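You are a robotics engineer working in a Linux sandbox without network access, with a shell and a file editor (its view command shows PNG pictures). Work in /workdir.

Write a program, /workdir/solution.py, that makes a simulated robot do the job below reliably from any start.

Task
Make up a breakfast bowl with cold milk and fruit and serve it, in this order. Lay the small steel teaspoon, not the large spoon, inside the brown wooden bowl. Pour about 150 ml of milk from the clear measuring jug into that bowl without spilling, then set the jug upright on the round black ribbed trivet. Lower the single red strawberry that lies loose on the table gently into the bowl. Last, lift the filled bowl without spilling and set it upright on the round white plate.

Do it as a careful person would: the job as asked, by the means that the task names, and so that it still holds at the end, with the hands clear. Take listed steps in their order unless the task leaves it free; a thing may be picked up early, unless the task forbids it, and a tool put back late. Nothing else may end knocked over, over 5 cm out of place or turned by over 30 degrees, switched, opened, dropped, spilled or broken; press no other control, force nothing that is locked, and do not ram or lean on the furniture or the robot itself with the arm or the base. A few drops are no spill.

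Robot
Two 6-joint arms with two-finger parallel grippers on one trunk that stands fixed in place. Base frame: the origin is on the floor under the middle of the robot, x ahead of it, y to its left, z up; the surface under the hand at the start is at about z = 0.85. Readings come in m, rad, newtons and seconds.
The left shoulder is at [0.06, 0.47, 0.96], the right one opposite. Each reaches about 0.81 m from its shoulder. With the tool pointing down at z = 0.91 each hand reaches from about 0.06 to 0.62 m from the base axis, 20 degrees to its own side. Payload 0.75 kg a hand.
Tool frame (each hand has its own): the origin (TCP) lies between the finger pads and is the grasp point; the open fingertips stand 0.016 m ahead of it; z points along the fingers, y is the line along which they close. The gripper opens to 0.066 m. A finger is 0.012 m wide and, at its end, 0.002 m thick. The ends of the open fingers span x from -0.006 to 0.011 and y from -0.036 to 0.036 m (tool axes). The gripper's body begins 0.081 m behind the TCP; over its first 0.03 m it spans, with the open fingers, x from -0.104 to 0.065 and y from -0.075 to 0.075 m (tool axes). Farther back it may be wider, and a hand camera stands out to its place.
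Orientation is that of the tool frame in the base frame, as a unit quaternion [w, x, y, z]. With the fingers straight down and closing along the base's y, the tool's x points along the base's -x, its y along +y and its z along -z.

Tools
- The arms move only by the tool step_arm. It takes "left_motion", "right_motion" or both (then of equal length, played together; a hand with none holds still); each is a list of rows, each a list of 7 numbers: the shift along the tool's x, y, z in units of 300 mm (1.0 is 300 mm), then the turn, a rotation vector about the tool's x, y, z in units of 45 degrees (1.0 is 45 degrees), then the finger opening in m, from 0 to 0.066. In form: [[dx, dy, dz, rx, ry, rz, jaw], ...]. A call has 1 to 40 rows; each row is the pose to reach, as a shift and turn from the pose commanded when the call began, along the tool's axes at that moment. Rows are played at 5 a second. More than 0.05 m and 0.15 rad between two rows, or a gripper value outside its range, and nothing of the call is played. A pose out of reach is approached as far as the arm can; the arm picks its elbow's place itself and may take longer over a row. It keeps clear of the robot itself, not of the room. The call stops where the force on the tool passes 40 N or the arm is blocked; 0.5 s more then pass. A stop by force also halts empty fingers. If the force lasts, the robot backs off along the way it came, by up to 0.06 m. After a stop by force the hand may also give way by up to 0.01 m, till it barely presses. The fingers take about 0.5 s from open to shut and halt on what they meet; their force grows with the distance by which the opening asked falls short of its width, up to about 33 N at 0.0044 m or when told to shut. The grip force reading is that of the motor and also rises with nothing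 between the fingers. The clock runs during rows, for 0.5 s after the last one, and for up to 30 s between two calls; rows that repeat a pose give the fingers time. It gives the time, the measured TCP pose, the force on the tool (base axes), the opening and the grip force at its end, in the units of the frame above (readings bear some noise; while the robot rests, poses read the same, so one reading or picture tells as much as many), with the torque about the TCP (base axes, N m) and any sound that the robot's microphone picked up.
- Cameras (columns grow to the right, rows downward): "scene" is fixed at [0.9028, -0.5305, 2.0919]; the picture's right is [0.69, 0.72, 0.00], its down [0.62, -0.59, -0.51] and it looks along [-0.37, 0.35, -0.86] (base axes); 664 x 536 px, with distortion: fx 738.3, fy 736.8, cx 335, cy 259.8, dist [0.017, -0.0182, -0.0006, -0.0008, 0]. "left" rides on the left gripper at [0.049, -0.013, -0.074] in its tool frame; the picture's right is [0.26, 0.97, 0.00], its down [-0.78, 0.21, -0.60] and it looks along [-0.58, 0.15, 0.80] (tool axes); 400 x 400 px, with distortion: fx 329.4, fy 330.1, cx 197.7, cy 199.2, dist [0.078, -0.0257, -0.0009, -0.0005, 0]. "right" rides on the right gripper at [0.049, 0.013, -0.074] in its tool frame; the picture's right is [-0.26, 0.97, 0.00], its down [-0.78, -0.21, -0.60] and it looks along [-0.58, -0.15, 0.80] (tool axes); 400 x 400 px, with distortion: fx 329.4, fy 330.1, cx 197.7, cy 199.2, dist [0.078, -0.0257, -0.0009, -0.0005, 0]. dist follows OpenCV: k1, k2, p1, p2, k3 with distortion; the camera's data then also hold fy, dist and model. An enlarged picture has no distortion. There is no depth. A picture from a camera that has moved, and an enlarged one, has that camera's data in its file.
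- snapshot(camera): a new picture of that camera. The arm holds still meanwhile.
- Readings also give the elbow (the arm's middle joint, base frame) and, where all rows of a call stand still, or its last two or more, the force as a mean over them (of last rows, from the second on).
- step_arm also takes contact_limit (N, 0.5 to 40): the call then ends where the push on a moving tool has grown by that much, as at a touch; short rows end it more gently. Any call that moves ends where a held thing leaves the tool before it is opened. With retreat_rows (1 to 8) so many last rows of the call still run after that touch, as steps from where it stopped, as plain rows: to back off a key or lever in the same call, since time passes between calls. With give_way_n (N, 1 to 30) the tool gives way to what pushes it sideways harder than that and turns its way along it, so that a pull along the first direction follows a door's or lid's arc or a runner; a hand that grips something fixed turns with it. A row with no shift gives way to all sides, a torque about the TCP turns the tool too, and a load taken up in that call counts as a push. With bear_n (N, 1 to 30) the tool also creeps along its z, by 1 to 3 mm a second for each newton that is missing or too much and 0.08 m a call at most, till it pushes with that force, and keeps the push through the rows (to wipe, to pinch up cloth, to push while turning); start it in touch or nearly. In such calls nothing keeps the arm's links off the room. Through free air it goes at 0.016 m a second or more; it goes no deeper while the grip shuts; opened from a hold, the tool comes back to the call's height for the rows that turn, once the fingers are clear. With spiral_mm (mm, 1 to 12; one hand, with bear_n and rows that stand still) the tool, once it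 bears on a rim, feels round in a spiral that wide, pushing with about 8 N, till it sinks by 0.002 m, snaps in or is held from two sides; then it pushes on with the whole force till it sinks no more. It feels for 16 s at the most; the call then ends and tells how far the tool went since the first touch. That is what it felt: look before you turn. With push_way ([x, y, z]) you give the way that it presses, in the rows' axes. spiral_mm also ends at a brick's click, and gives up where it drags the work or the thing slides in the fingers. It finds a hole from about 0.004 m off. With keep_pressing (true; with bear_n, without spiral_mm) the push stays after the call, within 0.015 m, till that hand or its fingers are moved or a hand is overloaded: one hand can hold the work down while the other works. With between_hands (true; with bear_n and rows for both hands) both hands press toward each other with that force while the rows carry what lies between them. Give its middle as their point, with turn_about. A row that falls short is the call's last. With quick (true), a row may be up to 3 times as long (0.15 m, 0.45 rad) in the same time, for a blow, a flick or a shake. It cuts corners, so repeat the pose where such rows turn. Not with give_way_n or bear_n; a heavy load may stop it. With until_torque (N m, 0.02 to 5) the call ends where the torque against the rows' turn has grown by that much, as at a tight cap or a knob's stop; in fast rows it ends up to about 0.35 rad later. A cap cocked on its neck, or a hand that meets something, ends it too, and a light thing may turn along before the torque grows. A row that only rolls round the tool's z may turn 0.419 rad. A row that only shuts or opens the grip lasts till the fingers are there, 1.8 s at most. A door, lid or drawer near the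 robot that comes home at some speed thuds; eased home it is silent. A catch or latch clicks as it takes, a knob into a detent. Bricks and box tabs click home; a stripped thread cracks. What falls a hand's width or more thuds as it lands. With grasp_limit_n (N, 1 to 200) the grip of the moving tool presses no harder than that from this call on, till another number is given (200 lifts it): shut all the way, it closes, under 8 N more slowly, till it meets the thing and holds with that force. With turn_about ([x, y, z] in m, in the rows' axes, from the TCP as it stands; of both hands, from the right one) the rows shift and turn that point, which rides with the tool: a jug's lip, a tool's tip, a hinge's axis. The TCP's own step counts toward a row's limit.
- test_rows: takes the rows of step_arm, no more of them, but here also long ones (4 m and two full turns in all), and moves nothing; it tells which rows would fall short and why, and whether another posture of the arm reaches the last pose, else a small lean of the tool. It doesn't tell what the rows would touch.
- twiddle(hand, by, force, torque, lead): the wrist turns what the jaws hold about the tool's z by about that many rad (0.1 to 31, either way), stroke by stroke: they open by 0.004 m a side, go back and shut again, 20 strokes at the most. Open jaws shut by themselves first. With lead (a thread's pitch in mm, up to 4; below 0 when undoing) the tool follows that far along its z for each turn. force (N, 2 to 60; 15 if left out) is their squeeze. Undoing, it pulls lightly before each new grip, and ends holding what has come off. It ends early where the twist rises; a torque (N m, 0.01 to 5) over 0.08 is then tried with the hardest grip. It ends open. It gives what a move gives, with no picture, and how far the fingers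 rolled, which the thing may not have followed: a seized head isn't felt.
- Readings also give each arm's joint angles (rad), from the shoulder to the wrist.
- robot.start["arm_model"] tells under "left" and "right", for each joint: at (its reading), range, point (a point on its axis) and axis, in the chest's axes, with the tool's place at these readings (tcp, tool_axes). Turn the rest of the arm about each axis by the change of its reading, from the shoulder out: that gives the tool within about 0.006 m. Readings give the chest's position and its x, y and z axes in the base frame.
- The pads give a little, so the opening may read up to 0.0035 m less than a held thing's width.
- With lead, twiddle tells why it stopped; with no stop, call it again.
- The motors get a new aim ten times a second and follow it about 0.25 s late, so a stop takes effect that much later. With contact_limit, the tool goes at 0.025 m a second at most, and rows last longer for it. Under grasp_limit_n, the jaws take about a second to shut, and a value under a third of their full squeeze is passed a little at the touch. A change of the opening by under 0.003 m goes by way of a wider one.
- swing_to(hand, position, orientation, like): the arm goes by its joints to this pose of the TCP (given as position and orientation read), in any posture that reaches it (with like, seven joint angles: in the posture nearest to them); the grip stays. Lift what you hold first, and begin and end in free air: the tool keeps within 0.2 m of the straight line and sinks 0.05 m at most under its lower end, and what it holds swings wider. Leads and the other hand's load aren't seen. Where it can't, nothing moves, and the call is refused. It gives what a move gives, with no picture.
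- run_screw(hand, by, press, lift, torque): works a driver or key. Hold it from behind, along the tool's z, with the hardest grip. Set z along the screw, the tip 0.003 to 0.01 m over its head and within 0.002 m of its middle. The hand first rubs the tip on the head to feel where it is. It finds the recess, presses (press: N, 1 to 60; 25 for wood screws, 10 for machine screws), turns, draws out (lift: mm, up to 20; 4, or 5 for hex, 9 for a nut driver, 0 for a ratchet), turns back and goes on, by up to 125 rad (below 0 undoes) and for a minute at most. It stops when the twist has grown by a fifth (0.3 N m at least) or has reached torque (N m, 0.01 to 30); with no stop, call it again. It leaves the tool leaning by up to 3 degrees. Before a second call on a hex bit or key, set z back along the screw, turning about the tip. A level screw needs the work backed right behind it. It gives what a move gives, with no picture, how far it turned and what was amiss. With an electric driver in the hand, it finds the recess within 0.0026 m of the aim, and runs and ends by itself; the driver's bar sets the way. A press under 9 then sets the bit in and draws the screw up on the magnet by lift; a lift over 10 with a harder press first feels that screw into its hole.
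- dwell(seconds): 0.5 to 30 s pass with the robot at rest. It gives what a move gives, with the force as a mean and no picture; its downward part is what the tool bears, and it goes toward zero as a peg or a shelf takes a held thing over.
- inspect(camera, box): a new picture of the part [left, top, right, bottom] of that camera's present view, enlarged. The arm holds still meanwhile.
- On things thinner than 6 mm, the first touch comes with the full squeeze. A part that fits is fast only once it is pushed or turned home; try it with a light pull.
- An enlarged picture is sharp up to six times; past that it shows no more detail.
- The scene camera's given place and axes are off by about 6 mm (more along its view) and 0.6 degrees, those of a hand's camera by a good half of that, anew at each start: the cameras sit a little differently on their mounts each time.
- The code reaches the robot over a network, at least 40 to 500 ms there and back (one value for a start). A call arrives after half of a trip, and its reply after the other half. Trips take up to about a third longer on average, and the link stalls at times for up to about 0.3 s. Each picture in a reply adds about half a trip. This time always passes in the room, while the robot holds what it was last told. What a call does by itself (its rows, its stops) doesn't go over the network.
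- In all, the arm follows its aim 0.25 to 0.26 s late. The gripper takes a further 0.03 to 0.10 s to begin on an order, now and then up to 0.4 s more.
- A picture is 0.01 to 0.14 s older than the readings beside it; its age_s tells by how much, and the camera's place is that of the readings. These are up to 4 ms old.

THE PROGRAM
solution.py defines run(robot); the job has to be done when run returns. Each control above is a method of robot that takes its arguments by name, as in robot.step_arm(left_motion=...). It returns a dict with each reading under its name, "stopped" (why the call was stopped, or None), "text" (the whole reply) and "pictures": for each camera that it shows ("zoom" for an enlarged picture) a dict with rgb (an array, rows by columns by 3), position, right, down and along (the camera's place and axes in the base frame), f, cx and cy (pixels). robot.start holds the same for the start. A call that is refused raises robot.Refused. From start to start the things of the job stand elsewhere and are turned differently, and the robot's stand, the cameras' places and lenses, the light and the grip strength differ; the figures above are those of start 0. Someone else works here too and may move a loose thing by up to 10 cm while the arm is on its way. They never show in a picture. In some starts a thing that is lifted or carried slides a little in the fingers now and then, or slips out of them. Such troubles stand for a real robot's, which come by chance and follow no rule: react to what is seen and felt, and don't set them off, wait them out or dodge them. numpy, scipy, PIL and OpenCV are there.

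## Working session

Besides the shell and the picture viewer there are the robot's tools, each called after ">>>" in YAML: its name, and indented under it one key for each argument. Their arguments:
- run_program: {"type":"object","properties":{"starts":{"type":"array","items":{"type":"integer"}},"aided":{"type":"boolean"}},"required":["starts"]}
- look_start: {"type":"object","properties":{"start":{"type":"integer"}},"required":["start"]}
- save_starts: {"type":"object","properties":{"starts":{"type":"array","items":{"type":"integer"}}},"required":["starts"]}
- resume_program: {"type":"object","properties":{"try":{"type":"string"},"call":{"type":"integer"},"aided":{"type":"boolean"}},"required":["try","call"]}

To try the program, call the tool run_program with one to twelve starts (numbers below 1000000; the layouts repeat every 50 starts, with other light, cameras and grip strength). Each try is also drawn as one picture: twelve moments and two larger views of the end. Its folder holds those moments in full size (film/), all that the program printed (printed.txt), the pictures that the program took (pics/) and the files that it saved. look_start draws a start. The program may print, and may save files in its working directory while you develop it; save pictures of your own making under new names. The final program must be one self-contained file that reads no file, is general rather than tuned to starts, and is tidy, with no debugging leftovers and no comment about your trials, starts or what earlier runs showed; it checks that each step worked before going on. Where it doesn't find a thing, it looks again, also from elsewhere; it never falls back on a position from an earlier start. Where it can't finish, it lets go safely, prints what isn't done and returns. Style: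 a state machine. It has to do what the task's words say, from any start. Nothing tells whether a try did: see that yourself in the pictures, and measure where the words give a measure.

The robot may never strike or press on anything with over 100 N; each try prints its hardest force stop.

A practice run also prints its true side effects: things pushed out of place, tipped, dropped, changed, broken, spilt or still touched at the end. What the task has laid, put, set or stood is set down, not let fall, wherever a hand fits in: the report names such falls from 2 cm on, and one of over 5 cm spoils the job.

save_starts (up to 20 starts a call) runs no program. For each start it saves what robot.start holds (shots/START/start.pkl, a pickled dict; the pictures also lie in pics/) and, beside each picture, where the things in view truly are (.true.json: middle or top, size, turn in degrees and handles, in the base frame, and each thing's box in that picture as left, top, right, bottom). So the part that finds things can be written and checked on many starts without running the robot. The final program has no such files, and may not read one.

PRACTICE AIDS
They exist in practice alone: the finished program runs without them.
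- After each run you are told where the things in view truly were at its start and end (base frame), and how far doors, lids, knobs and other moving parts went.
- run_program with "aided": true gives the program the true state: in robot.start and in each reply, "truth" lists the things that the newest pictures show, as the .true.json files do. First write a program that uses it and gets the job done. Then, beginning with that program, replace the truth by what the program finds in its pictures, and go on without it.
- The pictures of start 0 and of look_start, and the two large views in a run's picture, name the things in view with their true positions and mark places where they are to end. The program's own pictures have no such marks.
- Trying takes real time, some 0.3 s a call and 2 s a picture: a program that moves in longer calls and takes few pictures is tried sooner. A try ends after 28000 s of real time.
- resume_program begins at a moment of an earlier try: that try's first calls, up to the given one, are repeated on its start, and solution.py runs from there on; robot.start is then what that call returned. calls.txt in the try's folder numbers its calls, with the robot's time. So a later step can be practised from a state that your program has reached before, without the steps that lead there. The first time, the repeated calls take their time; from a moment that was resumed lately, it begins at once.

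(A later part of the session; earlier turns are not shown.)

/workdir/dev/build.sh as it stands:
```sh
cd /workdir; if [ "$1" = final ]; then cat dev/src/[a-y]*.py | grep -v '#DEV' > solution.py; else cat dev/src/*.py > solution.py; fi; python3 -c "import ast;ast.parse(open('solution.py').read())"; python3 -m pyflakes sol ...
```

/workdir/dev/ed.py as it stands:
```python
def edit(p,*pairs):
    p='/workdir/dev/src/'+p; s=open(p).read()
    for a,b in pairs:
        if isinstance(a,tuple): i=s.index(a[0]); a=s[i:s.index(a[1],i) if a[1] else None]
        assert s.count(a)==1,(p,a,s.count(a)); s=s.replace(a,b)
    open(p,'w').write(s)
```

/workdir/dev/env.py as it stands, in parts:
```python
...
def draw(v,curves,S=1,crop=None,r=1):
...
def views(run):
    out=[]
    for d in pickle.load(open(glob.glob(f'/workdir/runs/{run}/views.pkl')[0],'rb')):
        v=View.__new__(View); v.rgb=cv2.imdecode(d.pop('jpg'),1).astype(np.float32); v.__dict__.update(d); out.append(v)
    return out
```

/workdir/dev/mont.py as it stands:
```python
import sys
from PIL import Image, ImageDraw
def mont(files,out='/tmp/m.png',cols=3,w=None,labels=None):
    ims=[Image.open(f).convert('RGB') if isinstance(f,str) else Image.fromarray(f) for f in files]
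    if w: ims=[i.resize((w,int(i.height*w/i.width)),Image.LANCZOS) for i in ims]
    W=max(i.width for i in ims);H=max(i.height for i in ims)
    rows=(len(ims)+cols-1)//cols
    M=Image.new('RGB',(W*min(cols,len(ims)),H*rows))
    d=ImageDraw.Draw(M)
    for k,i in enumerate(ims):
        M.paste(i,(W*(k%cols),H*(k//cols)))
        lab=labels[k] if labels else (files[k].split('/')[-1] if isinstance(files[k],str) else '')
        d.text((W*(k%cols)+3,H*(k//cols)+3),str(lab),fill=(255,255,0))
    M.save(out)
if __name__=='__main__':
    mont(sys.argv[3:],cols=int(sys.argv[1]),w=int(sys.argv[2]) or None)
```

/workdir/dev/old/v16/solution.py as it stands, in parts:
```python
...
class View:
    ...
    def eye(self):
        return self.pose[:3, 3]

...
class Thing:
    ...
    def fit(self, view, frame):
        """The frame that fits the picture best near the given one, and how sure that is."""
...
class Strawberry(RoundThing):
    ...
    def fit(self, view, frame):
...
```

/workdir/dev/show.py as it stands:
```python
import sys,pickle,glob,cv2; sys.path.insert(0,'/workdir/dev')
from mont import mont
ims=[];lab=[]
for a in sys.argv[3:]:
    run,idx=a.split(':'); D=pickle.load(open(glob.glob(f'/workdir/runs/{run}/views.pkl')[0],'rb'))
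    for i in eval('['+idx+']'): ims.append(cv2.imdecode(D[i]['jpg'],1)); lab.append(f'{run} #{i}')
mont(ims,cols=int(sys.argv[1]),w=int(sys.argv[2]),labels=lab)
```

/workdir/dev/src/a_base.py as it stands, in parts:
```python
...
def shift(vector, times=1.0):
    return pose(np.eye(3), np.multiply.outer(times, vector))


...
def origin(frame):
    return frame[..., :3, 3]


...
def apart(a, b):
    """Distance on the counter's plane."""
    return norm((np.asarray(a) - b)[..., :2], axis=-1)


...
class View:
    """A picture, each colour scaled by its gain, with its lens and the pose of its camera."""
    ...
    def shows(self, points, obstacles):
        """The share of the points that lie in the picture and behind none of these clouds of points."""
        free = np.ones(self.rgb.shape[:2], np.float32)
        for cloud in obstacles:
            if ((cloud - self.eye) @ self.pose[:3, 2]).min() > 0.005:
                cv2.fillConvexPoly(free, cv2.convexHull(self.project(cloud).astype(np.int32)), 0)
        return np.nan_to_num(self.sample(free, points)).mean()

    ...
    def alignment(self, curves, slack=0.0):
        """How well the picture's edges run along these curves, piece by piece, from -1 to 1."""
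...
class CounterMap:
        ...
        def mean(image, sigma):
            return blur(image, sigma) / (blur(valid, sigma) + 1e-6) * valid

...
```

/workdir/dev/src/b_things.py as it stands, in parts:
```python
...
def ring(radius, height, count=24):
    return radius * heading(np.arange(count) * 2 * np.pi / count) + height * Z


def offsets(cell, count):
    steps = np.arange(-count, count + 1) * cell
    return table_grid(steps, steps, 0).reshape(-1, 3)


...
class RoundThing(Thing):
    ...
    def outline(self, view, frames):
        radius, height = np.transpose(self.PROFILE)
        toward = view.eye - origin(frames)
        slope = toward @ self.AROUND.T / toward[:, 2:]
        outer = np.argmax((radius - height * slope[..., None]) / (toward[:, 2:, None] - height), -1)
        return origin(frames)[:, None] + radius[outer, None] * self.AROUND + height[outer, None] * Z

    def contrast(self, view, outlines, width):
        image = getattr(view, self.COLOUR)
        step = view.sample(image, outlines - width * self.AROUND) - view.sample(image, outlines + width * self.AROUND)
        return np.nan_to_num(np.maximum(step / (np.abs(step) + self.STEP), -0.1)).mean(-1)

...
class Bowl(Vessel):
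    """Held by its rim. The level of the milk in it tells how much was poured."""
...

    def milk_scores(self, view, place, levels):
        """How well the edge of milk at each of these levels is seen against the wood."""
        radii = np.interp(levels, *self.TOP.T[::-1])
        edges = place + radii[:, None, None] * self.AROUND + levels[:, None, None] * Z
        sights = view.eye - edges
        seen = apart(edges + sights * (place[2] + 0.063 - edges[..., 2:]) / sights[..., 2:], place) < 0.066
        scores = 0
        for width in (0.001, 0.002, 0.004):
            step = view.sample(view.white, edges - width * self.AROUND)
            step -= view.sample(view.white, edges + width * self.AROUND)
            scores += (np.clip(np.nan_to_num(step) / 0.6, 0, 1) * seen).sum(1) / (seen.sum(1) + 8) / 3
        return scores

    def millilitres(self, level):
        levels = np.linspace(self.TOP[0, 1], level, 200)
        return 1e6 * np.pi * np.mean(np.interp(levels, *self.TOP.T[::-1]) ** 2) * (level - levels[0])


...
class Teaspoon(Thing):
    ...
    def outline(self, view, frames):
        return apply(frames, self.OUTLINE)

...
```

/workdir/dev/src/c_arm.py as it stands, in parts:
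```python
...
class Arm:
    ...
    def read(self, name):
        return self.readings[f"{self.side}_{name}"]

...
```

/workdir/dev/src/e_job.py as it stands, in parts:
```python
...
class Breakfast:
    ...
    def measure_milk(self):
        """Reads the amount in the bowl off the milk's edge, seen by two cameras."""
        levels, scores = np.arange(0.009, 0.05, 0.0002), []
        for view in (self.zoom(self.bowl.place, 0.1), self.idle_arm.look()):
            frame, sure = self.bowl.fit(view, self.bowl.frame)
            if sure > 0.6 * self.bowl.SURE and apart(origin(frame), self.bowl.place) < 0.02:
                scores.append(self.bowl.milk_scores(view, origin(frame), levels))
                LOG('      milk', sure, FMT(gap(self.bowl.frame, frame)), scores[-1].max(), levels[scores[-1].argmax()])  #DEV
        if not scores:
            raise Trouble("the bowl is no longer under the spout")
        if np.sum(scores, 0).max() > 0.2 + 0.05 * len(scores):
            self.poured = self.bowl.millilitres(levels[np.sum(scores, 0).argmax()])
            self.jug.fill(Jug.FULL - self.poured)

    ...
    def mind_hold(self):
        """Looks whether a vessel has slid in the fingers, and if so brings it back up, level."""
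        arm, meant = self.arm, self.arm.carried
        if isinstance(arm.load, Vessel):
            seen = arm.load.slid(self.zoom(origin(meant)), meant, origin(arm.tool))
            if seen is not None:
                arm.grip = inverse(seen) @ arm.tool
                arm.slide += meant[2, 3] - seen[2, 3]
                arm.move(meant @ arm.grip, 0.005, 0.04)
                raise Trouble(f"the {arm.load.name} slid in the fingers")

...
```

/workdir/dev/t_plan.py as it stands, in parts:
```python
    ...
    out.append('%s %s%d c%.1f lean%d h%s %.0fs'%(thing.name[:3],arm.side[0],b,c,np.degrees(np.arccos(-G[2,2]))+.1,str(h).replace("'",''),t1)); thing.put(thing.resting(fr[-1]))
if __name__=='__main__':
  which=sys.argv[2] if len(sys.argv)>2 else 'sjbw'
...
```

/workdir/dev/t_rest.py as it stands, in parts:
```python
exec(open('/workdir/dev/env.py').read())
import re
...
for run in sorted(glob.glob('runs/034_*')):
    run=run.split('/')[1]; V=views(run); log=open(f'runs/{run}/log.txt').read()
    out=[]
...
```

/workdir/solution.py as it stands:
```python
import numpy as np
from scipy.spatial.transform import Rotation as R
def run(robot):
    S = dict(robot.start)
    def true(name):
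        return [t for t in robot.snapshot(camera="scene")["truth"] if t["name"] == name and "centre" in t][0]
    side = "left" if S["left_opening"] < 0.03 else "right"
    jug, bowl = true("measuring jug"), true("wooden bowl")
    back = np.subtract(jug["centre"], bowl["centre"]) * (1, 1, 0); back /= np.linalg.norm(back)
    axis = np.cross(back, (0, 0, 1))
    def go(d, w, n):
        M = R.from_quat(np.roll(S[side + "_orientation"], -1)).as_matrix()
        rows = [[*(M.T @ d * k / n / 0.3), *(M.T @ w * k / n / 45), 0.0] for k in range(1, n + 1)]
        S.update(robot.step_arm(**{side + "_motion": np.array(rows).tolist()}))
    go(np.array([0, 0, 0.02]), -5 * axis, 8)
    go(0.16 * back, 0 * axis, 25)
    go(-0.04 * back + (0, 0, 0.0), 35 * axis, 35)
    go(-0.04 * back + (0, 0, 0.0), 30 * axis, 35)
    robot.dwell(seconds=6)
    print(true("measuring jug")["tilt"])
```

>>> resume_program:
  try: "034_start1117"
  call: 139
  aided: true

```text
start 1117: the program ran to its end; ended at 238 s after 8 calls; force stops 0; side effects: measuring jug tipped; spilled 102 ml or g; measuring jug is still touched; something was spilt; picture: runs/048_start1117/film.png
truly, at the start (base frame, m): teaspoon middle [0.319, -0.044, 0.857], turned 21.0 degrees; wooden bowl middle [0.488, 0.025, 0.882], turned -91.0 degrees; measuring jug middle [0.29, 0.163, 0.922], turned -87.0 degrees; trivet top [0.609, 0.279, 0.868], turned 3.0 degrees; strawberry middle [0.254, -0.227, 0.863], turned 141.0 degrees; side plate middle [0.477, -0.229, 0.86], turned 106.0 degrees
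truly, at the end (base frame, m): teaspoon middle [0.502, 0.047, 0.894], turned -119.0 degrees; wooden bowl middle [0.488, 0.025, 0.882], turned -91.0 degrees; measuring jug middle [0.219, -0.126, 1.028], turned 33.0 degrees; trivet top [0.609, 0.279, 0.868], turned 3.0 degrees; strawberry middle [0.254, -0.227, 0.863], turned 141.0 degrees; side plate middle [0.477, -0.229, 0.86], turned 106.0 degrees; kitchen scale tare button middle [0.664, -0.255, 0.869], slid to -0.0 (shut 0.0, open 0.002); kitchen scale middle [0.75, -0.2, 0.859], turned -90.0 degrees
truly, parts that move: kitchen scale tare button slides from 0 (shut) to 2 (open) mm: -0 at the start, -0 to -0 on the way, -0 at the end; left hot plate heat dial turns from 210 (shut) to 0 (open) degrees: 210 at the start, 210 to 210 on the way, 210 at the end; right hot plate heat dial turns from 210 (shut) to 0 (open) degrees: 210 at the start, 210 to 210 on the way, 210 at the end
111
```

>>> resume_program:
  try: "034_start213"
  call: 193
  aided: true

```text
start 213: the program ran to its end; ended at 339 s after 8 calls; force stops 0; side effects: measuring jug tipped; spilled 100 ml or g; measuring jug is still touched; something was spilt; picture: runs/049_start213/film.png
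truly, at the start (base frame, m): teaspoon middle [0.278, -0.015, 0.857], turned 104.0 degrees; wooden bowl middle [0.445, -0.053, 0.882], turned 43.0 degrees; measuring jug middle [0.338, 0.181, 0.922], turned 48.0 degrees; trivet top [0.64, 0.19, 0.868], turned -86.0 degrees; strawberry middle [0.295, -0.258, 0.863], turned -117.0 degrees; side plate middle [0.482, -0.317, 0.86], turned -48.0 degrees
truly, at the end (base frame, m): teaspoon middle [0.467, -0.064, 0.893], turned 149.0 degrees; wooden bowl middle [0.445, -0.053, 0.882], turned 43.0 degrees; measuring jug middle [0.526, 0.246, 1.035], turned -107.0 degrees; trivet top [0.64, 0.19, 0.868], turned -86.0 degrees; strawberry middle [0.295, -0.258, 0.863], turned -117.0 degrees; side plate middle [0.482, -0.317, 0.86], turned -48.0 degrees; trivet middle [0.64, 0.19, 0.859], turned -86.0 degrees; kitchen scale tare button middle [0.664, -0.305, 0.869], slid to -0.0 (shut 0.0, open 0.002); kitchen scale middle [0.75, -0.25, 0.859], turned -90.0 degrees; right hot plate heat dial middle [0.878, -0.27, 0.893], turned to 210.0 degrees (shut 210.0, open 0.0)
truly, parts that move: kitchen scale tare button slides from 0 (shut) to 2 (open) mm: -0 at the start, -0 to -0 on the way, -0 at the end; left hot plate heat dial turns from 210 (shut) to 0 (open) degrees: 210 at the start, 210 to 210 on the way, 210 at the end; right hot plate heat dial turns from 210 (shut) to 0 (open) degrees: 210 at the start, 210 to 210 on the way, 210 at the end
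110
```

```bash
cd /workdir; sh dev/build.sh; cat > dev/t_ml.py <<'EOF'
exec(open('/workdir/dev/env.py').read())
import re,os
T={1195:139,1059:152,1134:136,1005:145,1049:135,1062:129,1067:140,1106:140,1111:146,1117:148,213:150}
if not os.path.exists('dev/ml.pkl'):
    D={}
    for s in T:
        run=f'034_start{s}'; V=views(run); log=open(f'runs/{run}/log.txt').read(); pre=log[:log.index('settled')]
        k=int(re.findall(r'   pour .*#(\d+)',pre)[-1]); p=np.array(re.findall(r'fit wooden bowl scene \S+ \[(.*?)\]',pre)[-1].split(),float)
        D[s]=(p,[V[k+1].__dict__,V[k+2].__dict__])
    pickle.dump(D,open('dev/ml.pkl','wb'))
D=pickle.load(open('dev/ml.pkl','rb')); b=Bowl(); ims=[]; lab=[]; R=[]
levels=np.arange(0.02,0.04,0.0001)
def mk(d): v=View.__new__(View); v.__dict__.update(d); return v
if __name__=='__main__':
  for s,(p,vs) in D.items():
    row=[]
    for v in map(mk,vs):
        F,sure=b.fit(v,shift(p)); c=origin(F)
        sc=b.milk_scores(v,c,levels); e0=b.millilitres(levels[sc.argmax()])
        # free centre: radius only
        best=max((b.milk_scores(v,c+o,levels).max(),tuple(o)) for o in offsets(.0005,4)); sc1=b.milk_scores(v,c+best[1],levels); e1=b.millilitres(levels[sc1.argmax()])
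        # rim refined
        P=c+offsets(.00025,10); r=v.alignment(P[:,None]+ring(*b.RIM,80)).mean(1)+b.contrast(v,b.outline(v,shift(P)),.001); c2=P[r.argmax()]
        e2=b.millilitres(levels[b.milk_scores(v,c2,levels).argmax()])
        ang=np.degrees(np.arctan2(apart(v.eye,c),v.eye[2]-c[2]))
        row+=[e0-T[s],e1-T[s],e2-T[s]]
        print(s,v.kind,'ang %.0f'%ang,'fit %.2f'%sure,'score %.2f'%sc.max(),'err %.0f free %.0f rim %.0f'%tuple(row[-3:]),np.array(best[1][:2])*1000,(c2-c)[:2]*1000)
        lv=levels[sc.argmax()]
        ims.append(draw(v,[(c+ring(np.interp(lv,*b.TOP.T[::-1]),lv,30),(255,0,0)),(c+ring(*b.RIM,40),(0,255,0))],S=2,crop=15)); lab.append(f'{s} {e0-T[s]:.0f}')
    R.append(row)
  R=np.array(R); print(R.mean(0),R.std(0)); M=(R[:,:3]+R[:,3:])/2; print(M.mean(0),M.std(0))
  mont([ims[i] for i in (2,3,8,9,10,11)],cols=3,w=600,labels=[lab[i] for i in (2,3,8,9,10,11)])
EOF
python3 dev/t_ml.py
```

```text
1767 solution.py
1195 zoom ang 44 fit 0.77 score 0.71 err 15 free 17 rim 13 [0.5 0. ] [-0.25  0.  ]
1195 right ang 42 fit 0.67 score 0.63 err 16 free 19 rim 12 [ 0. -1.] [0.25 0.75]
1059 zoom ang 34 fit 0.45 score 0.72 err -6 free 1 rim 10 [ 0.5 -0.5] [-1.   -2.25]
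1059 right ang 42 fit 0.37 score 0.62 err -12 free -6 rim -18 [ 1. -2.] [0.75 1.75]
1134 zoom ang 23 fit 0.40 score 0.36 err 21 free -6 rim 21 [ 1.5 -2. ] [0. 0.]
1134 right ang 41 fit 0.65 score 0.59 err 17 free 17 rim 15 [ 0.5 -0.5] [0.5 0. ]
1005 zoom ang 29 fit 0.76 score 0.67 err 15 free 15 rim 10 [0. 0.] [-0.25 -0.25]
1005 right ang 42 fit 0.46 score 0.69 err 6 free 13 rim 12 [ 1. -2.] [ 0.75 -2.  ]
1049 zoom ang 36 fit 0.49 score 0.15 err 22 free 31 rim 22 [ 0.5 -1.5] [ 0.   -0.25]
1049 right ang 43 fit 0.67 score 0.60 err 19 free 24 rim 15 [-1. -1.] [0.25 1.  ]
1062 zoom ang 32 fit 0.80 score 0.73 err 24 free 22 rim 27 [-0.5  0. ] [ 0.5  -0.25]
1062 right ang 42 fit 0.63 score 0.59 err 24 free 25 rim 23 [-0.5  0. ] [0.   0.25]
1067 zoom ang 33 fit 0.77 score 0.72 err 11 free 11 rim 14 [0. 0.] [0.5 0. ]
1067 right ang 41 fit 0.54 score 0.55 err 10 free 15 rim 11 [ 1. -1.] [0.25 0.  ]
1106 zoom ang 30 fit 0.78 score 0.75 err 13 free 18 rim 16 [0.5 0.5] [0.25 0.25]
1106 right ang 41 fit 0.63 score 0.66 err 11 free 13 rim 14 [ 0.  -0.5] [ 0.   -0.75]
1111 zoom ang 27 fit 0.62 score 0.74 err 6 free 6 rim 6 [0.5 0.5] [ 0.25 -0.25]
1111 right ang 41 fit 0.52 score 0.67 err 11 free 13 rim 13 [ 0.  -0.5] [ 0.   -0.75]
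1117 zoom ang 28 fit 0.70 score 0.74 err 10 free 10 rim 7 [ 1.  -0.5] [0.5  0.25]
1117 right ang 41 fit 0.50 score 0.66 err 4 free 6 rim 8 [ 0.5 -0.5] [-0.25 -1.  ]
213 zoom ang 42 fit 0.71 score 0.56 err 10 free 9 rim 12 [-0.5  0. ] [0.25 0.  ]
213 right ang 41 fit 0.58 score 0.65 err 4 free 9 rim 5 [ 0. -2.] [ 0.5  -0.25]
[12.732 12.041 14.267  9.765 13.403  9.794] [7.897 9.552 6.303 9.12  8.117 9.702]
[11.249 12.722 12.031] [8.293 7.91  6.962]
```

View /tmp/m.png

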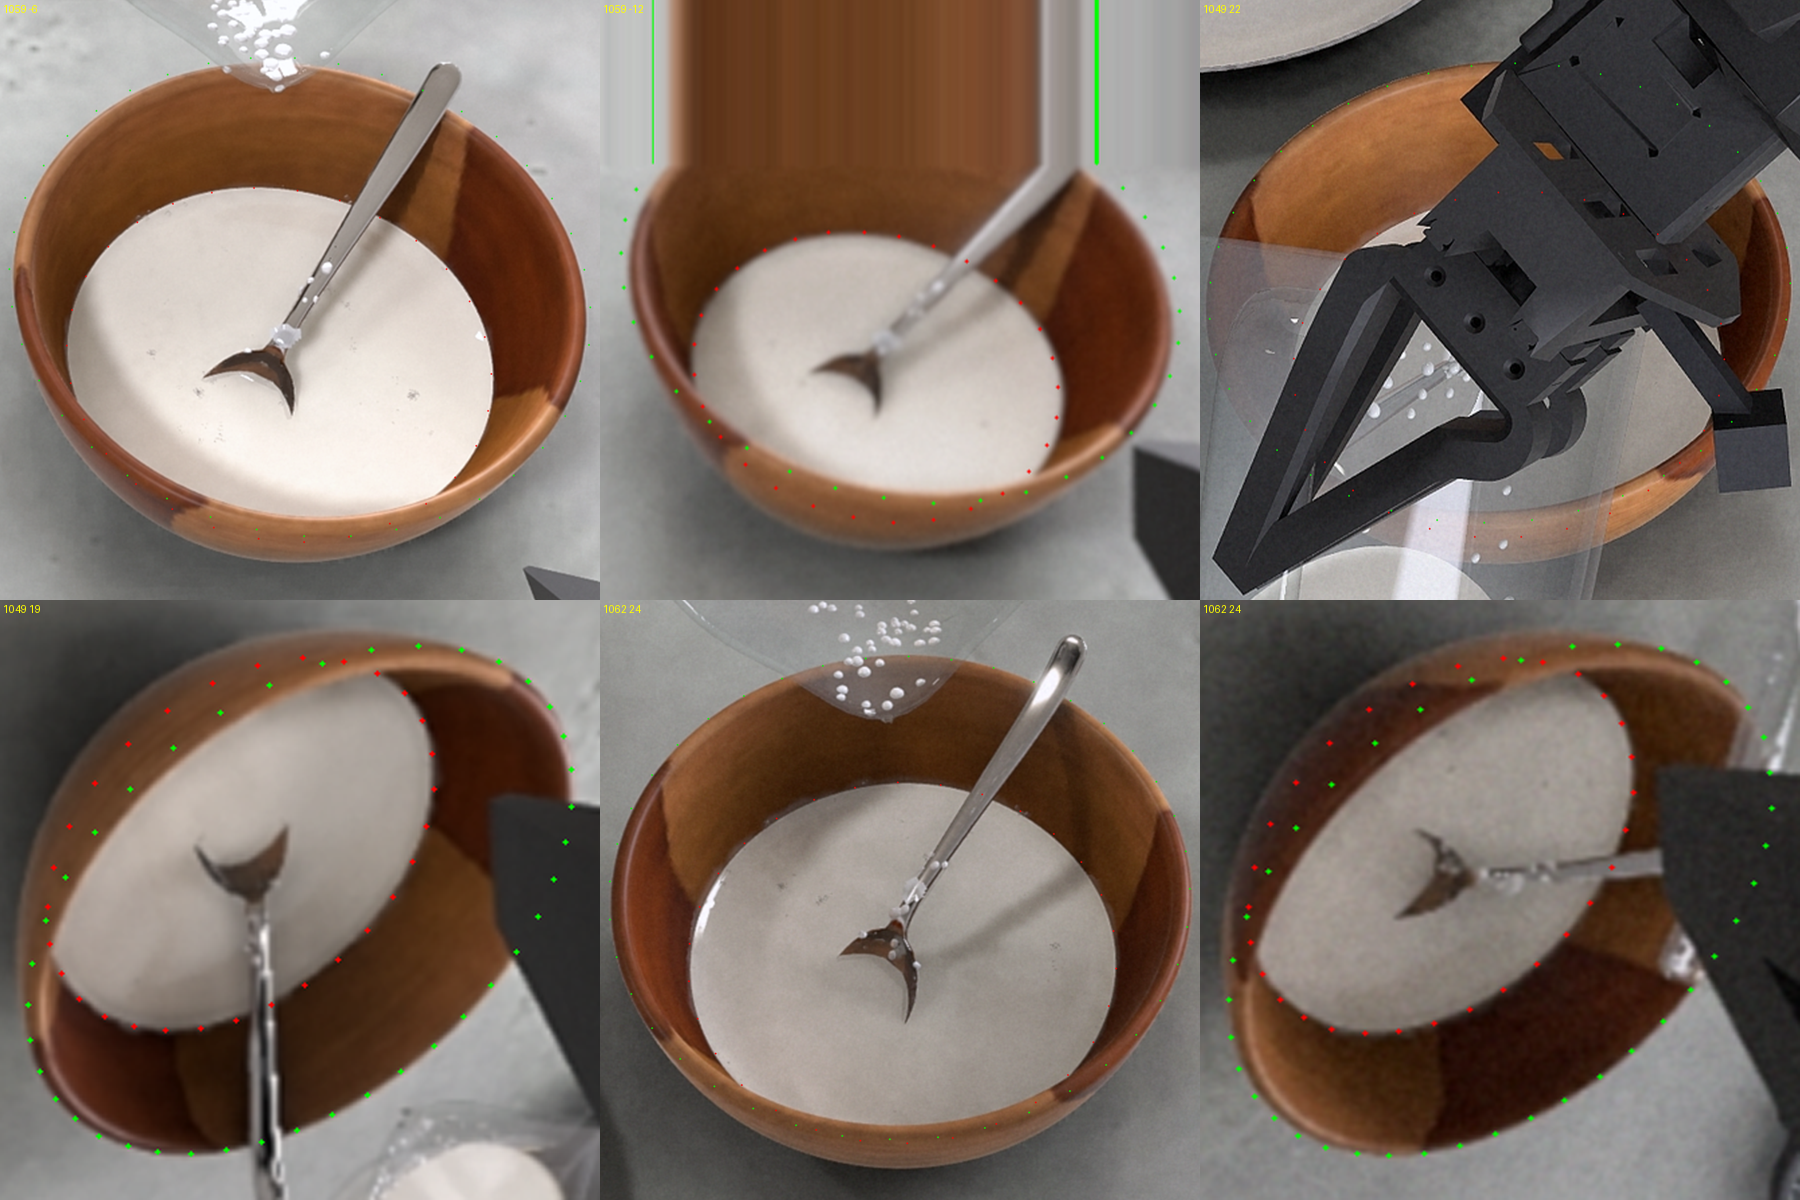

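```bash
cd /workdir; cat > dev/t_ml2.py <<'EOF'
__name__='x'; exec(open('/workdir/dev/t_ml.py').read())
def refine(v,c,w,width):
    for cell in (0.001,0.0003):
        P=(c+offsets(cell,3)[:,None]+np.outer(np.arange(-4,5)*8*cell,c+0.04*Z-v.eye)).reshape(-1,3)
        r=w*v.alignment(P[:,None]+ring(*b.RIM,80)).mean(1)+b.contrast(v,b.outline(v,shift(P)),width)
        c=P[r.argmax()]
    return c
for w,width in ((0,.001),(.5,.001),(.5,.0006),(0,.0005)):
  R=[];K=[]
  for s,(p,vs) in D.items():
    row=[];ks=[]
    for v in map(mk,vs):
        c0=origin(b.fit(v,shift(p))[0]); c=refine(v,c0,w,width)
        row.append(b.millilitres(levels[b.milk_scores(v,c,levels).argmax()])-T[s]); ks.append(100*(norm(c-v.eye)/norm(c0-v.eye)-1))
    R.append(row);K.append(ks)
  R=np.array(R); print(w,width,'mean',R.mean(0),'sd',R.std(0),'joint sd %.1f'%R.mean(1).std()); print(R.T.round(0)); print(np.array(K).T.round(1))
print([(s,vs[0]['truth']['wooden bowl']['size']) for s,(p,vs) in D.items()][:4])
EOF
python3 dev/t_ml2.py
```

```text
0 0.001 mean [13.41  19.907] sd [5.022 4.456] joint sd 4.4
[[14.  6.  9. 10. 22. 24. 12. 14. 13. 14. 10.]
 [20. 10. 23. 21. 24. 27. 17. 20. 24. 18. 16.]]
[[-0.2  2.1  0.5 -0.2 -0.8  0.   0.2  0.2  1.3  1.   0.8]
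 [ 1.2  3.   2.   0.6  0.9  2.1  1.7  2.2  3.6  2.6  2.3]]
0.5 0.001 mean [13.996 17.767] sd [4.758 5.029] joint sd 4.1
[[13.  6. 10. 11. 21. 23. 13. 15. 14. 19. 10.]
 [18.  9. 21. 21. 21. 25. 15. 20. 23.  9. 14.]]
[[ 0.   1.8  0.2 -0.6 -0.8  0.8  0.8 -0.2  1.1  0.8  0.8]
 [ 1.9  3.1  2.1  0.3  1.6  2.8  1.5  1.9  3.7  2.5  2. ]]
0.5 0.0006 mean [15.047 18.15 ] sd [4.845 4.357] joint sd 4.2
[[15.  6. 21. 11. 19. 24. 13. 14. 14. 19. 11.]
 [20.  9. 21. 19. 21. 25. 15. 21. 21. 13. 14.]]
[[ 0.   1.8  0.  -0.5 -0.5  0.3  0.2 -0.   1.1  1.   0.8]
 [ 1.3  3.1  2.3  0.3  1.8  2.7  1.5  1.9  3.8  3.   2. ]]
0 0.0005 mean [14.857 19.124] sd [4.824 4.49 ] joint sd 4.4
[[14.  6. 21. 10. 19. 23. 12. 15. 15. 19. 11.]
 [20. 12. 23. 12. 23. 27. 19. 19. 23. 15. 17.]]
[[-0.2  1.8  0.2 -0.2 -0.8 -0.  -0.   0.2  1.3  1.   0.8]
 [ 0.9  3.2  2.   0.7  1.   1.9  1.9  2.2  3.7  2.6  2.2]]
[(1195, [0.154, 0.154, 0.063]), (1059, [0.154, 0.154, 0.063]), (1134, [0.154, 0.154, 0.063]), (1005, [0.154, 0.154, 0.063])]
```

```bash
cd /workdir && python3 - <<'EOF'
exec(open('dev/ed.py').read())
edit('b_things.py',
('''    def milk_scores(self, view, place, levels):
''','''    def ranged(self, view, place):
        """The place, nearer or farther, at which its outline has just the size that the picture shows."""
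        for cell in (0.001, 0.0003):
            depths = np.outer(np.arange(-4, 5) * 8 * cell, place + 0.04 * Z - view.eye)
            places = (place + offsets(cell, 3)[:, None] + depths).reshape(-1, 3)
            place = places[np.argmax(self.contrast(view, self.outline(view, shift(places)), 0.001))]
        return place

    def milk_scores(self, view, place, levels):
'''),
('''    def millilitres(self, level):
        levels = np.linspace(self.TOP[0, 1], level, 200)
        return 1e6 * np.pi * np.mean(np.interp(levels, *self.TOP.T[::-1]) ** 2) * (level - levels[0])
''','''    def millilitres(self, edge):
        """The amount of milk whose edge is seen at this level, which is a little above its true one."""
        levels = np.linspace(self.TOP[0, 1], edge - 0.0016, 200)
        return 1e6 * np.pi * np.mean(np.interp(levels, *self.TOP.T[::-1]) ** 2) * np.ptp(levels)
'''))
edit('e_job.py',("self.bowl.milk_scores(view, origin(frame), levels)","self.bowl.milk_scores(view, self.bowl.ranged(view, origin(frame)), levels)"),
('''f"the {arm.load.name} slid in the fingers"''','''f"the {arm.load.name} seems to hang low in the fingers"'''))
EOF
sh dev/build.sh; for f in runs/034*/log.txt runs/019*/log.txt; do grep "   pour" $f | tail -1 | awk '{printf "%s ",$2}'; done; echo; awk '/== TAKE_SPOON/,/== CHECK_JUG/' runs/034_start1111/log.txt | grep -v "present\|opening\|  step" | cut -c1-170; grep -h "set down" runs/034*/log.txt | awk 'NR>0' | grep "tilt [0-9]*/[23][0-9]" | cut -c1-80 | head -24
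```

```text
1776 solution.py
70.0379 71.6362 69.278 70.6148 69.0834 69.2006 67.9691 72.5838 70.5685 68.7941 65.6072 71.5475 64.1654 68.8049 65.7464 75.8444 71.915 66.2416 69.4372 75.9967 70.6502 66.522 70.0918 70.1326 
== TAKE_SPOON 52.9 cpu 30.1227 wall 171.8575
   plan 2.9662 right lean 15.0 cam up -0.2588 [ 1.009  0.325  1.553  0.014  1.035 -0.058]
   right look 127 err [20.1 3.0 -1.3 | 1.5 -1.0 1.2] new [1.7 2.0 1.5 | -0.1 -0.2 -0.0] sd [1.8 1.8 1.8 | 0.1 0.1 0.0]
   right look 91 err [20.6 2.9 -1.0 | 1.7 -1.0 1.2] new [0.6 0.4 0.3 | 0.2 0.1 0.1] sd [2.1 2.1 2.2 | 0.1 0.1 0.0]
   gone? #22 true-est [-21 5 0] yaw -2 tilt 0/0.0
   right look 94 err [20.4 3.5 -0.7 | 1.6 -1.0 1.2] new [0.3 0.9 0.4 | 0.0 0.0 0.0] sd [2.0 2.0 2.0 | 0.1 0.2 0.1]
   gone? #24 true-est [-21 5 0] yaw -2 tilt 0/0.0
   right look 145 err [21.1 3.7 0.0 | 1.6 -1.1 1.2] new [1.0 0.9 0.9 | -0.0 -0.1 0.0] sd [1.7 1.7 1.7 | 0.1 0.1 0.1]
   gone? #26 true-est [-21 5 0] yaw -2 tilt 0/0.0
   at grasp [-0.1 -0.5 0.1 | -0.0 -0.1 -0.1]
   width 0.0055 21.7
   lifted #27 true-est [-21 6 1] yaw -1 tilt 1/0.2 0.0055
== LAY_SPOON 83.3 cpu 37.3783 wall 233.7588
   carry 2.7737 height 0.0974
   part [-0.3 -1.6 9.1 | 0.8 -0.3 -0.4] bend 1.1291
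   part [0.1 0.3 0.9 | 0.2 0.3 0.2] bend 0.9158
   part [1.9 1.5 -0.0 | 0.5 0.1 -0.3] bend 0.6357
   brought #28 true-est [-21 7 4] yaw -1 tilt 31/30.9 0.0055
   right look 192 err [18.0 0.2 1.9 | 0.8 -2.2 0.5] new [-4.0 1.6 0.7 | -0.1 -0.2 -0.1] sd [1.8 1.8 1.8 | 0.1 0.1 0.1]
   gone? #30 true-est [-18 6 1] yaw 178 tilt 0/0.0
      down [0.9 0.6 20.5 | 0.5 -0.3 -0.1] 0.0052 [22.7, 17.5, -0.8]
      down [-0.5 -0.5 17.0 | -0.3 -0.3 -0.0] 0.0047 [8.6, 6.5, -2.9]
      down [-0.1 0.3 17.2 | 0.3 -0.4 0.2] 0.0079 [10.0, 8.5, 2.3]
      down [-0.0 -0.3 16.8 | 0.2 -0.2 -0.0] 0.0105 [-12.0, -8.2, -2.1]
      down [0.3 -0.4 17.1 | 0.3 -0.1 -0.2] 0.0138 [-17.2, -14.3, -1.4]
      down [-0.9 2.9 18.3 | 0.7 -0.7 0.3] 0.018 [-14.0, -11.4, -0.4]
      down [0.8 -1.3 16.3 | -0.0 -0.1 0.1] 0.019 [-17.5, -14.3, -0.1]
   set down #31 true-est [-18 6 3] yaw -0 tilt 31/30.7
   opened [-0.2 -0.0 31.7 | -1.1 0.9 0.0] #32 true-est [-16 6 -24] yaw -2 tilt 32/30.7
== CHECK_SPOON 114.6 cpu 40.2777 wall 302.9622
   fit wooden bowl scene 0.648 [ 0.579 -0.036  0.85 ] [0.3 0.0 0.0 | 0.0 0.0 0.0] #33 true-est [-18 6 1] yaw 178 tilt 0/0.0
   fit teaspoon scene 0.6094 [ 0.575 -0.048  0.864] [-1.4 2.6 0.1 | 0.5 -0.1 -1.6] #34 true-est [-18 6 -0] yaw -1 tilt 32/30.3
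== CHECK_JUG 126.3 cpu 42.182 wall 325.8495
   set down #30 true-est [3 5 2] yaw 0 tilt 27/27.4
   set down #35 true-est [-1 -10 -5] yaw -2 tilt 31/27.1
   set down #31 true-est [13 15 1] yaw 3 tilt 29/30.6
   set down #23 true-est [12 7 -1] yaw -2 tilt 28/26.8
   set down #31 true-est [7 1 1] yaw -0 tilt 32/30.5
   set down #24 true-est [-6 5 1] yaw -1 tilt 28/27.0
   set down #45 true-est [3 8 -1] yaw -0 tilt 33/30.6
   set down #31 true-est [-18 6 3] yaw -0 tilt 31/30.7
   set down #25 true-est [-2 8 2] yaw 1 tilt 27/26.8
   set down #24 true-est [18 -3 1] yaw 0 tilt 31/30.9
   set down #30 true-est [8 -9 1] yaw 1 tilt 27/27.3
   set down #50 true-est [-8 13 0] yaw -1 tilt 32/30.6
```

```bash
cd /workdir && awk '/== LAY_SPOON/,/== CHECK_SPOON/' runs/034_start1111/log.txt | grep "  step" | cut -c1-170; python3 dev/show.py 4 480 034_start1111:29,30,31,32; grep -l "let fall" runs/*/printed.txt; python3 - <<'EOF'
import glob,re
out=[]
for f in sorted(glob.glob('/workdir/runs/01[7-9]*/log.txt')+glob.glob('/workdir/runs/0[23]*/log.txt')):
    st=None;last=None;bend=None
    for l in open(f):
        if l.startswith('=='): st=l.split()[1]
        if 'bend' in l: bend=float(l.split()[-1])
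        if l.startswith('      down'): last=l
        if l.startswith('   set down') and st in('LAY_SPOON','LOWER_BERRY'):
            out.append((st[-5:],round(bend,2),float(last.split()[3]),f.split('/')[3],last[last.rindex('['):].strip()))
for o in sorted(out,key=lambda o:-o[2])[:10]: print(o)
print([(o[1],o[2]) for o in sorted(out,key=lambda o:o[1])[:14]])
EOF
```

```text
      step right [ 0.581 -0.008  0.936] [3.6 2.5 3.1 | 0.5 -0.3 -0.1] [3.5, 4.3, 6.5]
      step right [ 0.581 -0.008  0.936] [0.1 -1.2 -10.7 | -0.4 0.6 -0.3] [15.6, 11.9, 2.7]
      step right [ 0.581 -0.008  0.936] [-1.5 -0.1 -10.7 | -0.5 0.7 0.4] [8.3, 6.9, -3.5]
      step right [ 0.581 -0.008  0.936] [-1.1 -0.2 -8.8 | -0.5 0.5 -0.1] [7.2, 4.0, -6.3]
      step right [ 0.581 -0.008  0.936] [-0.7 0.4 -1.7 | 0.1 0.4 0.1] [0.3, 1.4, -8.5]
      step right [ 0.581 -0.008  0.931] [0.9 0.6 6.2 | 0.5 -0.3 -0.1] [22.7, 17.5, -0.8]
      step right [ 0.581 -0.008  0.933] [-0.5 -0.5 0.5 | -0.3 -0.3 -0.0] [8.6, 6.5, -2.9]
      step right [ 0.581 -0.008  0.929] [-0.1 0.3 4.2 | 0.3 -0.4 0.2] [10.0, 8.5, 2.3]
      step right [ 0.581 -0.008  0.929] [-0.0 -0.3 3.6 | 0.2 -0.2 -0.0] [-12.0, -8.2, -2.1]
      step right [ 0.581 -0.008  0.929] [0.3 -0.4 4.3 | 0.3 -0.1 -0.2] [-17.2, -14.3, -1.4]
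      step right [ 0.581 -0.008  0.929] [-0.9 2.9 5.2 | 0.7 -0.7 0.3] [-14.0, -11.4, -0.4]
      step right [ 0.581 -0.008  0.931] [0.8 -1.3 2.0 | -0.0 -0.1 0.1] [-17.5, -14.3, -0.1]
      step right [ 0.582 -0.009  0.983] [-0.2 -0.0 -18.3 | -1.1 0.9 0.0] [-1.2, -0.6, -8.6]Traceback (most recent call last):
  File "<stdin>", line 10, in <module>
TypeError: type NoneType doesn't define __round__ method
```

View /tmp/m.png

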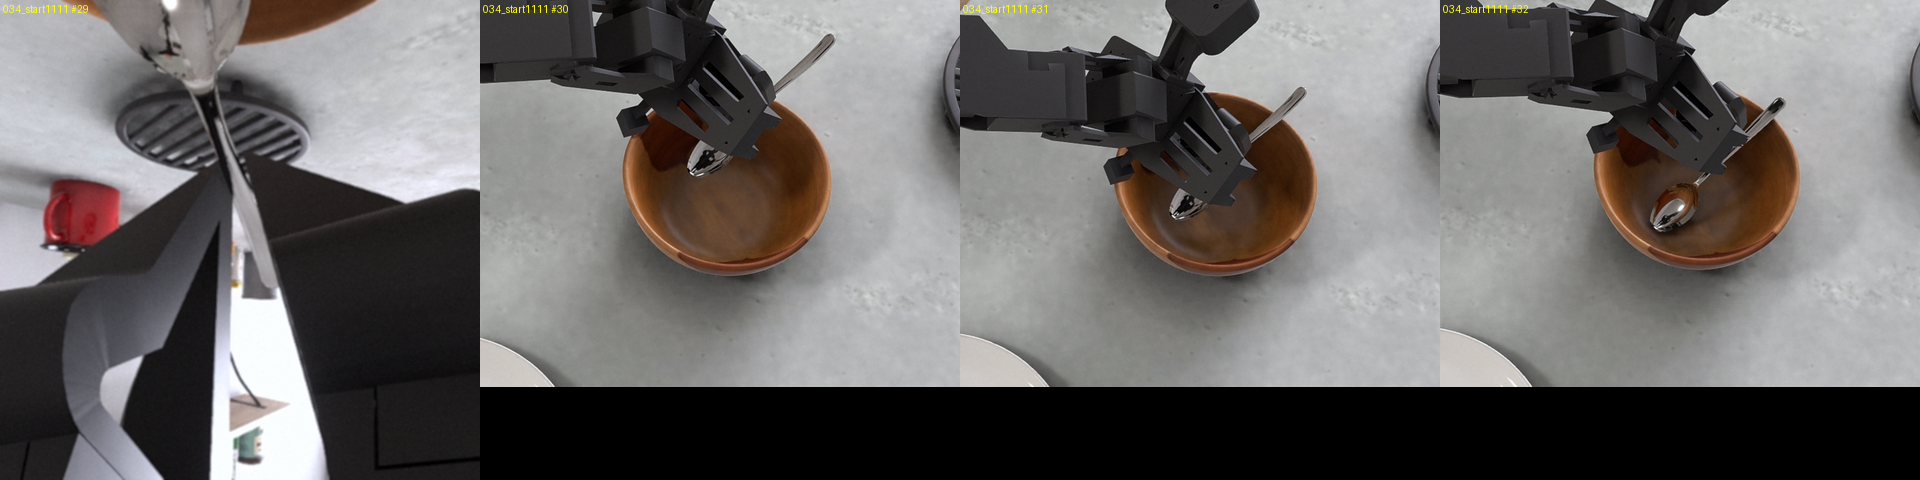

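```bash
cd /workdir && wc -l dev/src/*.py && cat dev/build.sh && grep -n "def set_down" -A95 dev/src/*.py | cut -d- -f3- | head -160
```

```text
  344 dev/src/a_base.py
  395 dev/src/b_things.py
  351 dev/src/c_arm.py
  186 dev/src/d_plan.py
  478 dev/src/e_job.py
   22 dev/src/z_dev.py
 1776 total
cd /workdir; if [ "$1" = final ]; then cat dev/src/[a-y]*.py | grep -v '#DEV' > solution.py; else cat dev/src/*.py > solution.py; fi; python3 -c "import ast;ast.parse(open('solution.py').read())"; python3 -m pyflakes solution.py 2>/dev/null; wc -l solution.py
dev/src/e_job.py:439:    def set_down(self, frame, rise=0.0):
        """Lowers the held thing to just under this frame, or until something bears it, and lets go."""
        arm, unmet = self.arm, 0
        goal = frame @ arm.grip
        arm.move(shift(Z, 0.02) @ goal, 0.003, 0.04)
        for _ in range(16):
            height = origin(arm.tool)[2]
            arm.follow((shift(Z, height - 0.004 - goal[2, 3]) @ goal)[None], 0.03)
            sunk, above = height - origin(arm.tool)[2], origin(arm.tool)[2] - goal[2, 3]
            unmet = max(0, unmet + 0.003 - sunk)
            LOG('      down', FMT(gap(goal, arm.tool)), unmet, arm.read('contact_force'))  #DEV
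            borne = sunk < 0.0024 and unmet > np.interp(above, [-0.008, 0, 0.02], [0.0025, 0.008, 0.02])
            if borne or above < -0.003 - min(0.8 * arm.slide, 0.02):
                break
        self.zoom(origin(frame)); LOG('   set down', TRUE(arm.load, arm.carried))  #DEV
        self.let_go(rise)

    def put_back(self):
        """Sets the held thing down where it was taken, or else where it is."""
        arm, thing = self.arm, self.arm.load
        if thing:
            way, cost = self.planner.carry(arm, thing, arm.grip, arm.q, arm.carried, shift(Z, LIFT) @ thing.frame)
            if np.isfinite(cost):
                arm.play(way, thing.SPEED)
            self.set_down(thing.resting(arm.carried))

    def let_go(self, rise=0.0):
        if self.arm.load:
            _t, _tool = self.arm.load, self.arm.tool  #DEV
            self.arm.release(rise)
            self.zoom(_t.place); LOG('   opened', FMT(gap(_tool, self.arm.tool)), TRUE(_t, _tool @ inverse(self.arm.grip)))  #DEV


def run(robot):
    try:  #DEV
        Breakfast(robot).run()  #DEV
    finally:  #DEV
        DUMP()  #DEV
    return  #DEV
    Breakfast(robot).run()
```

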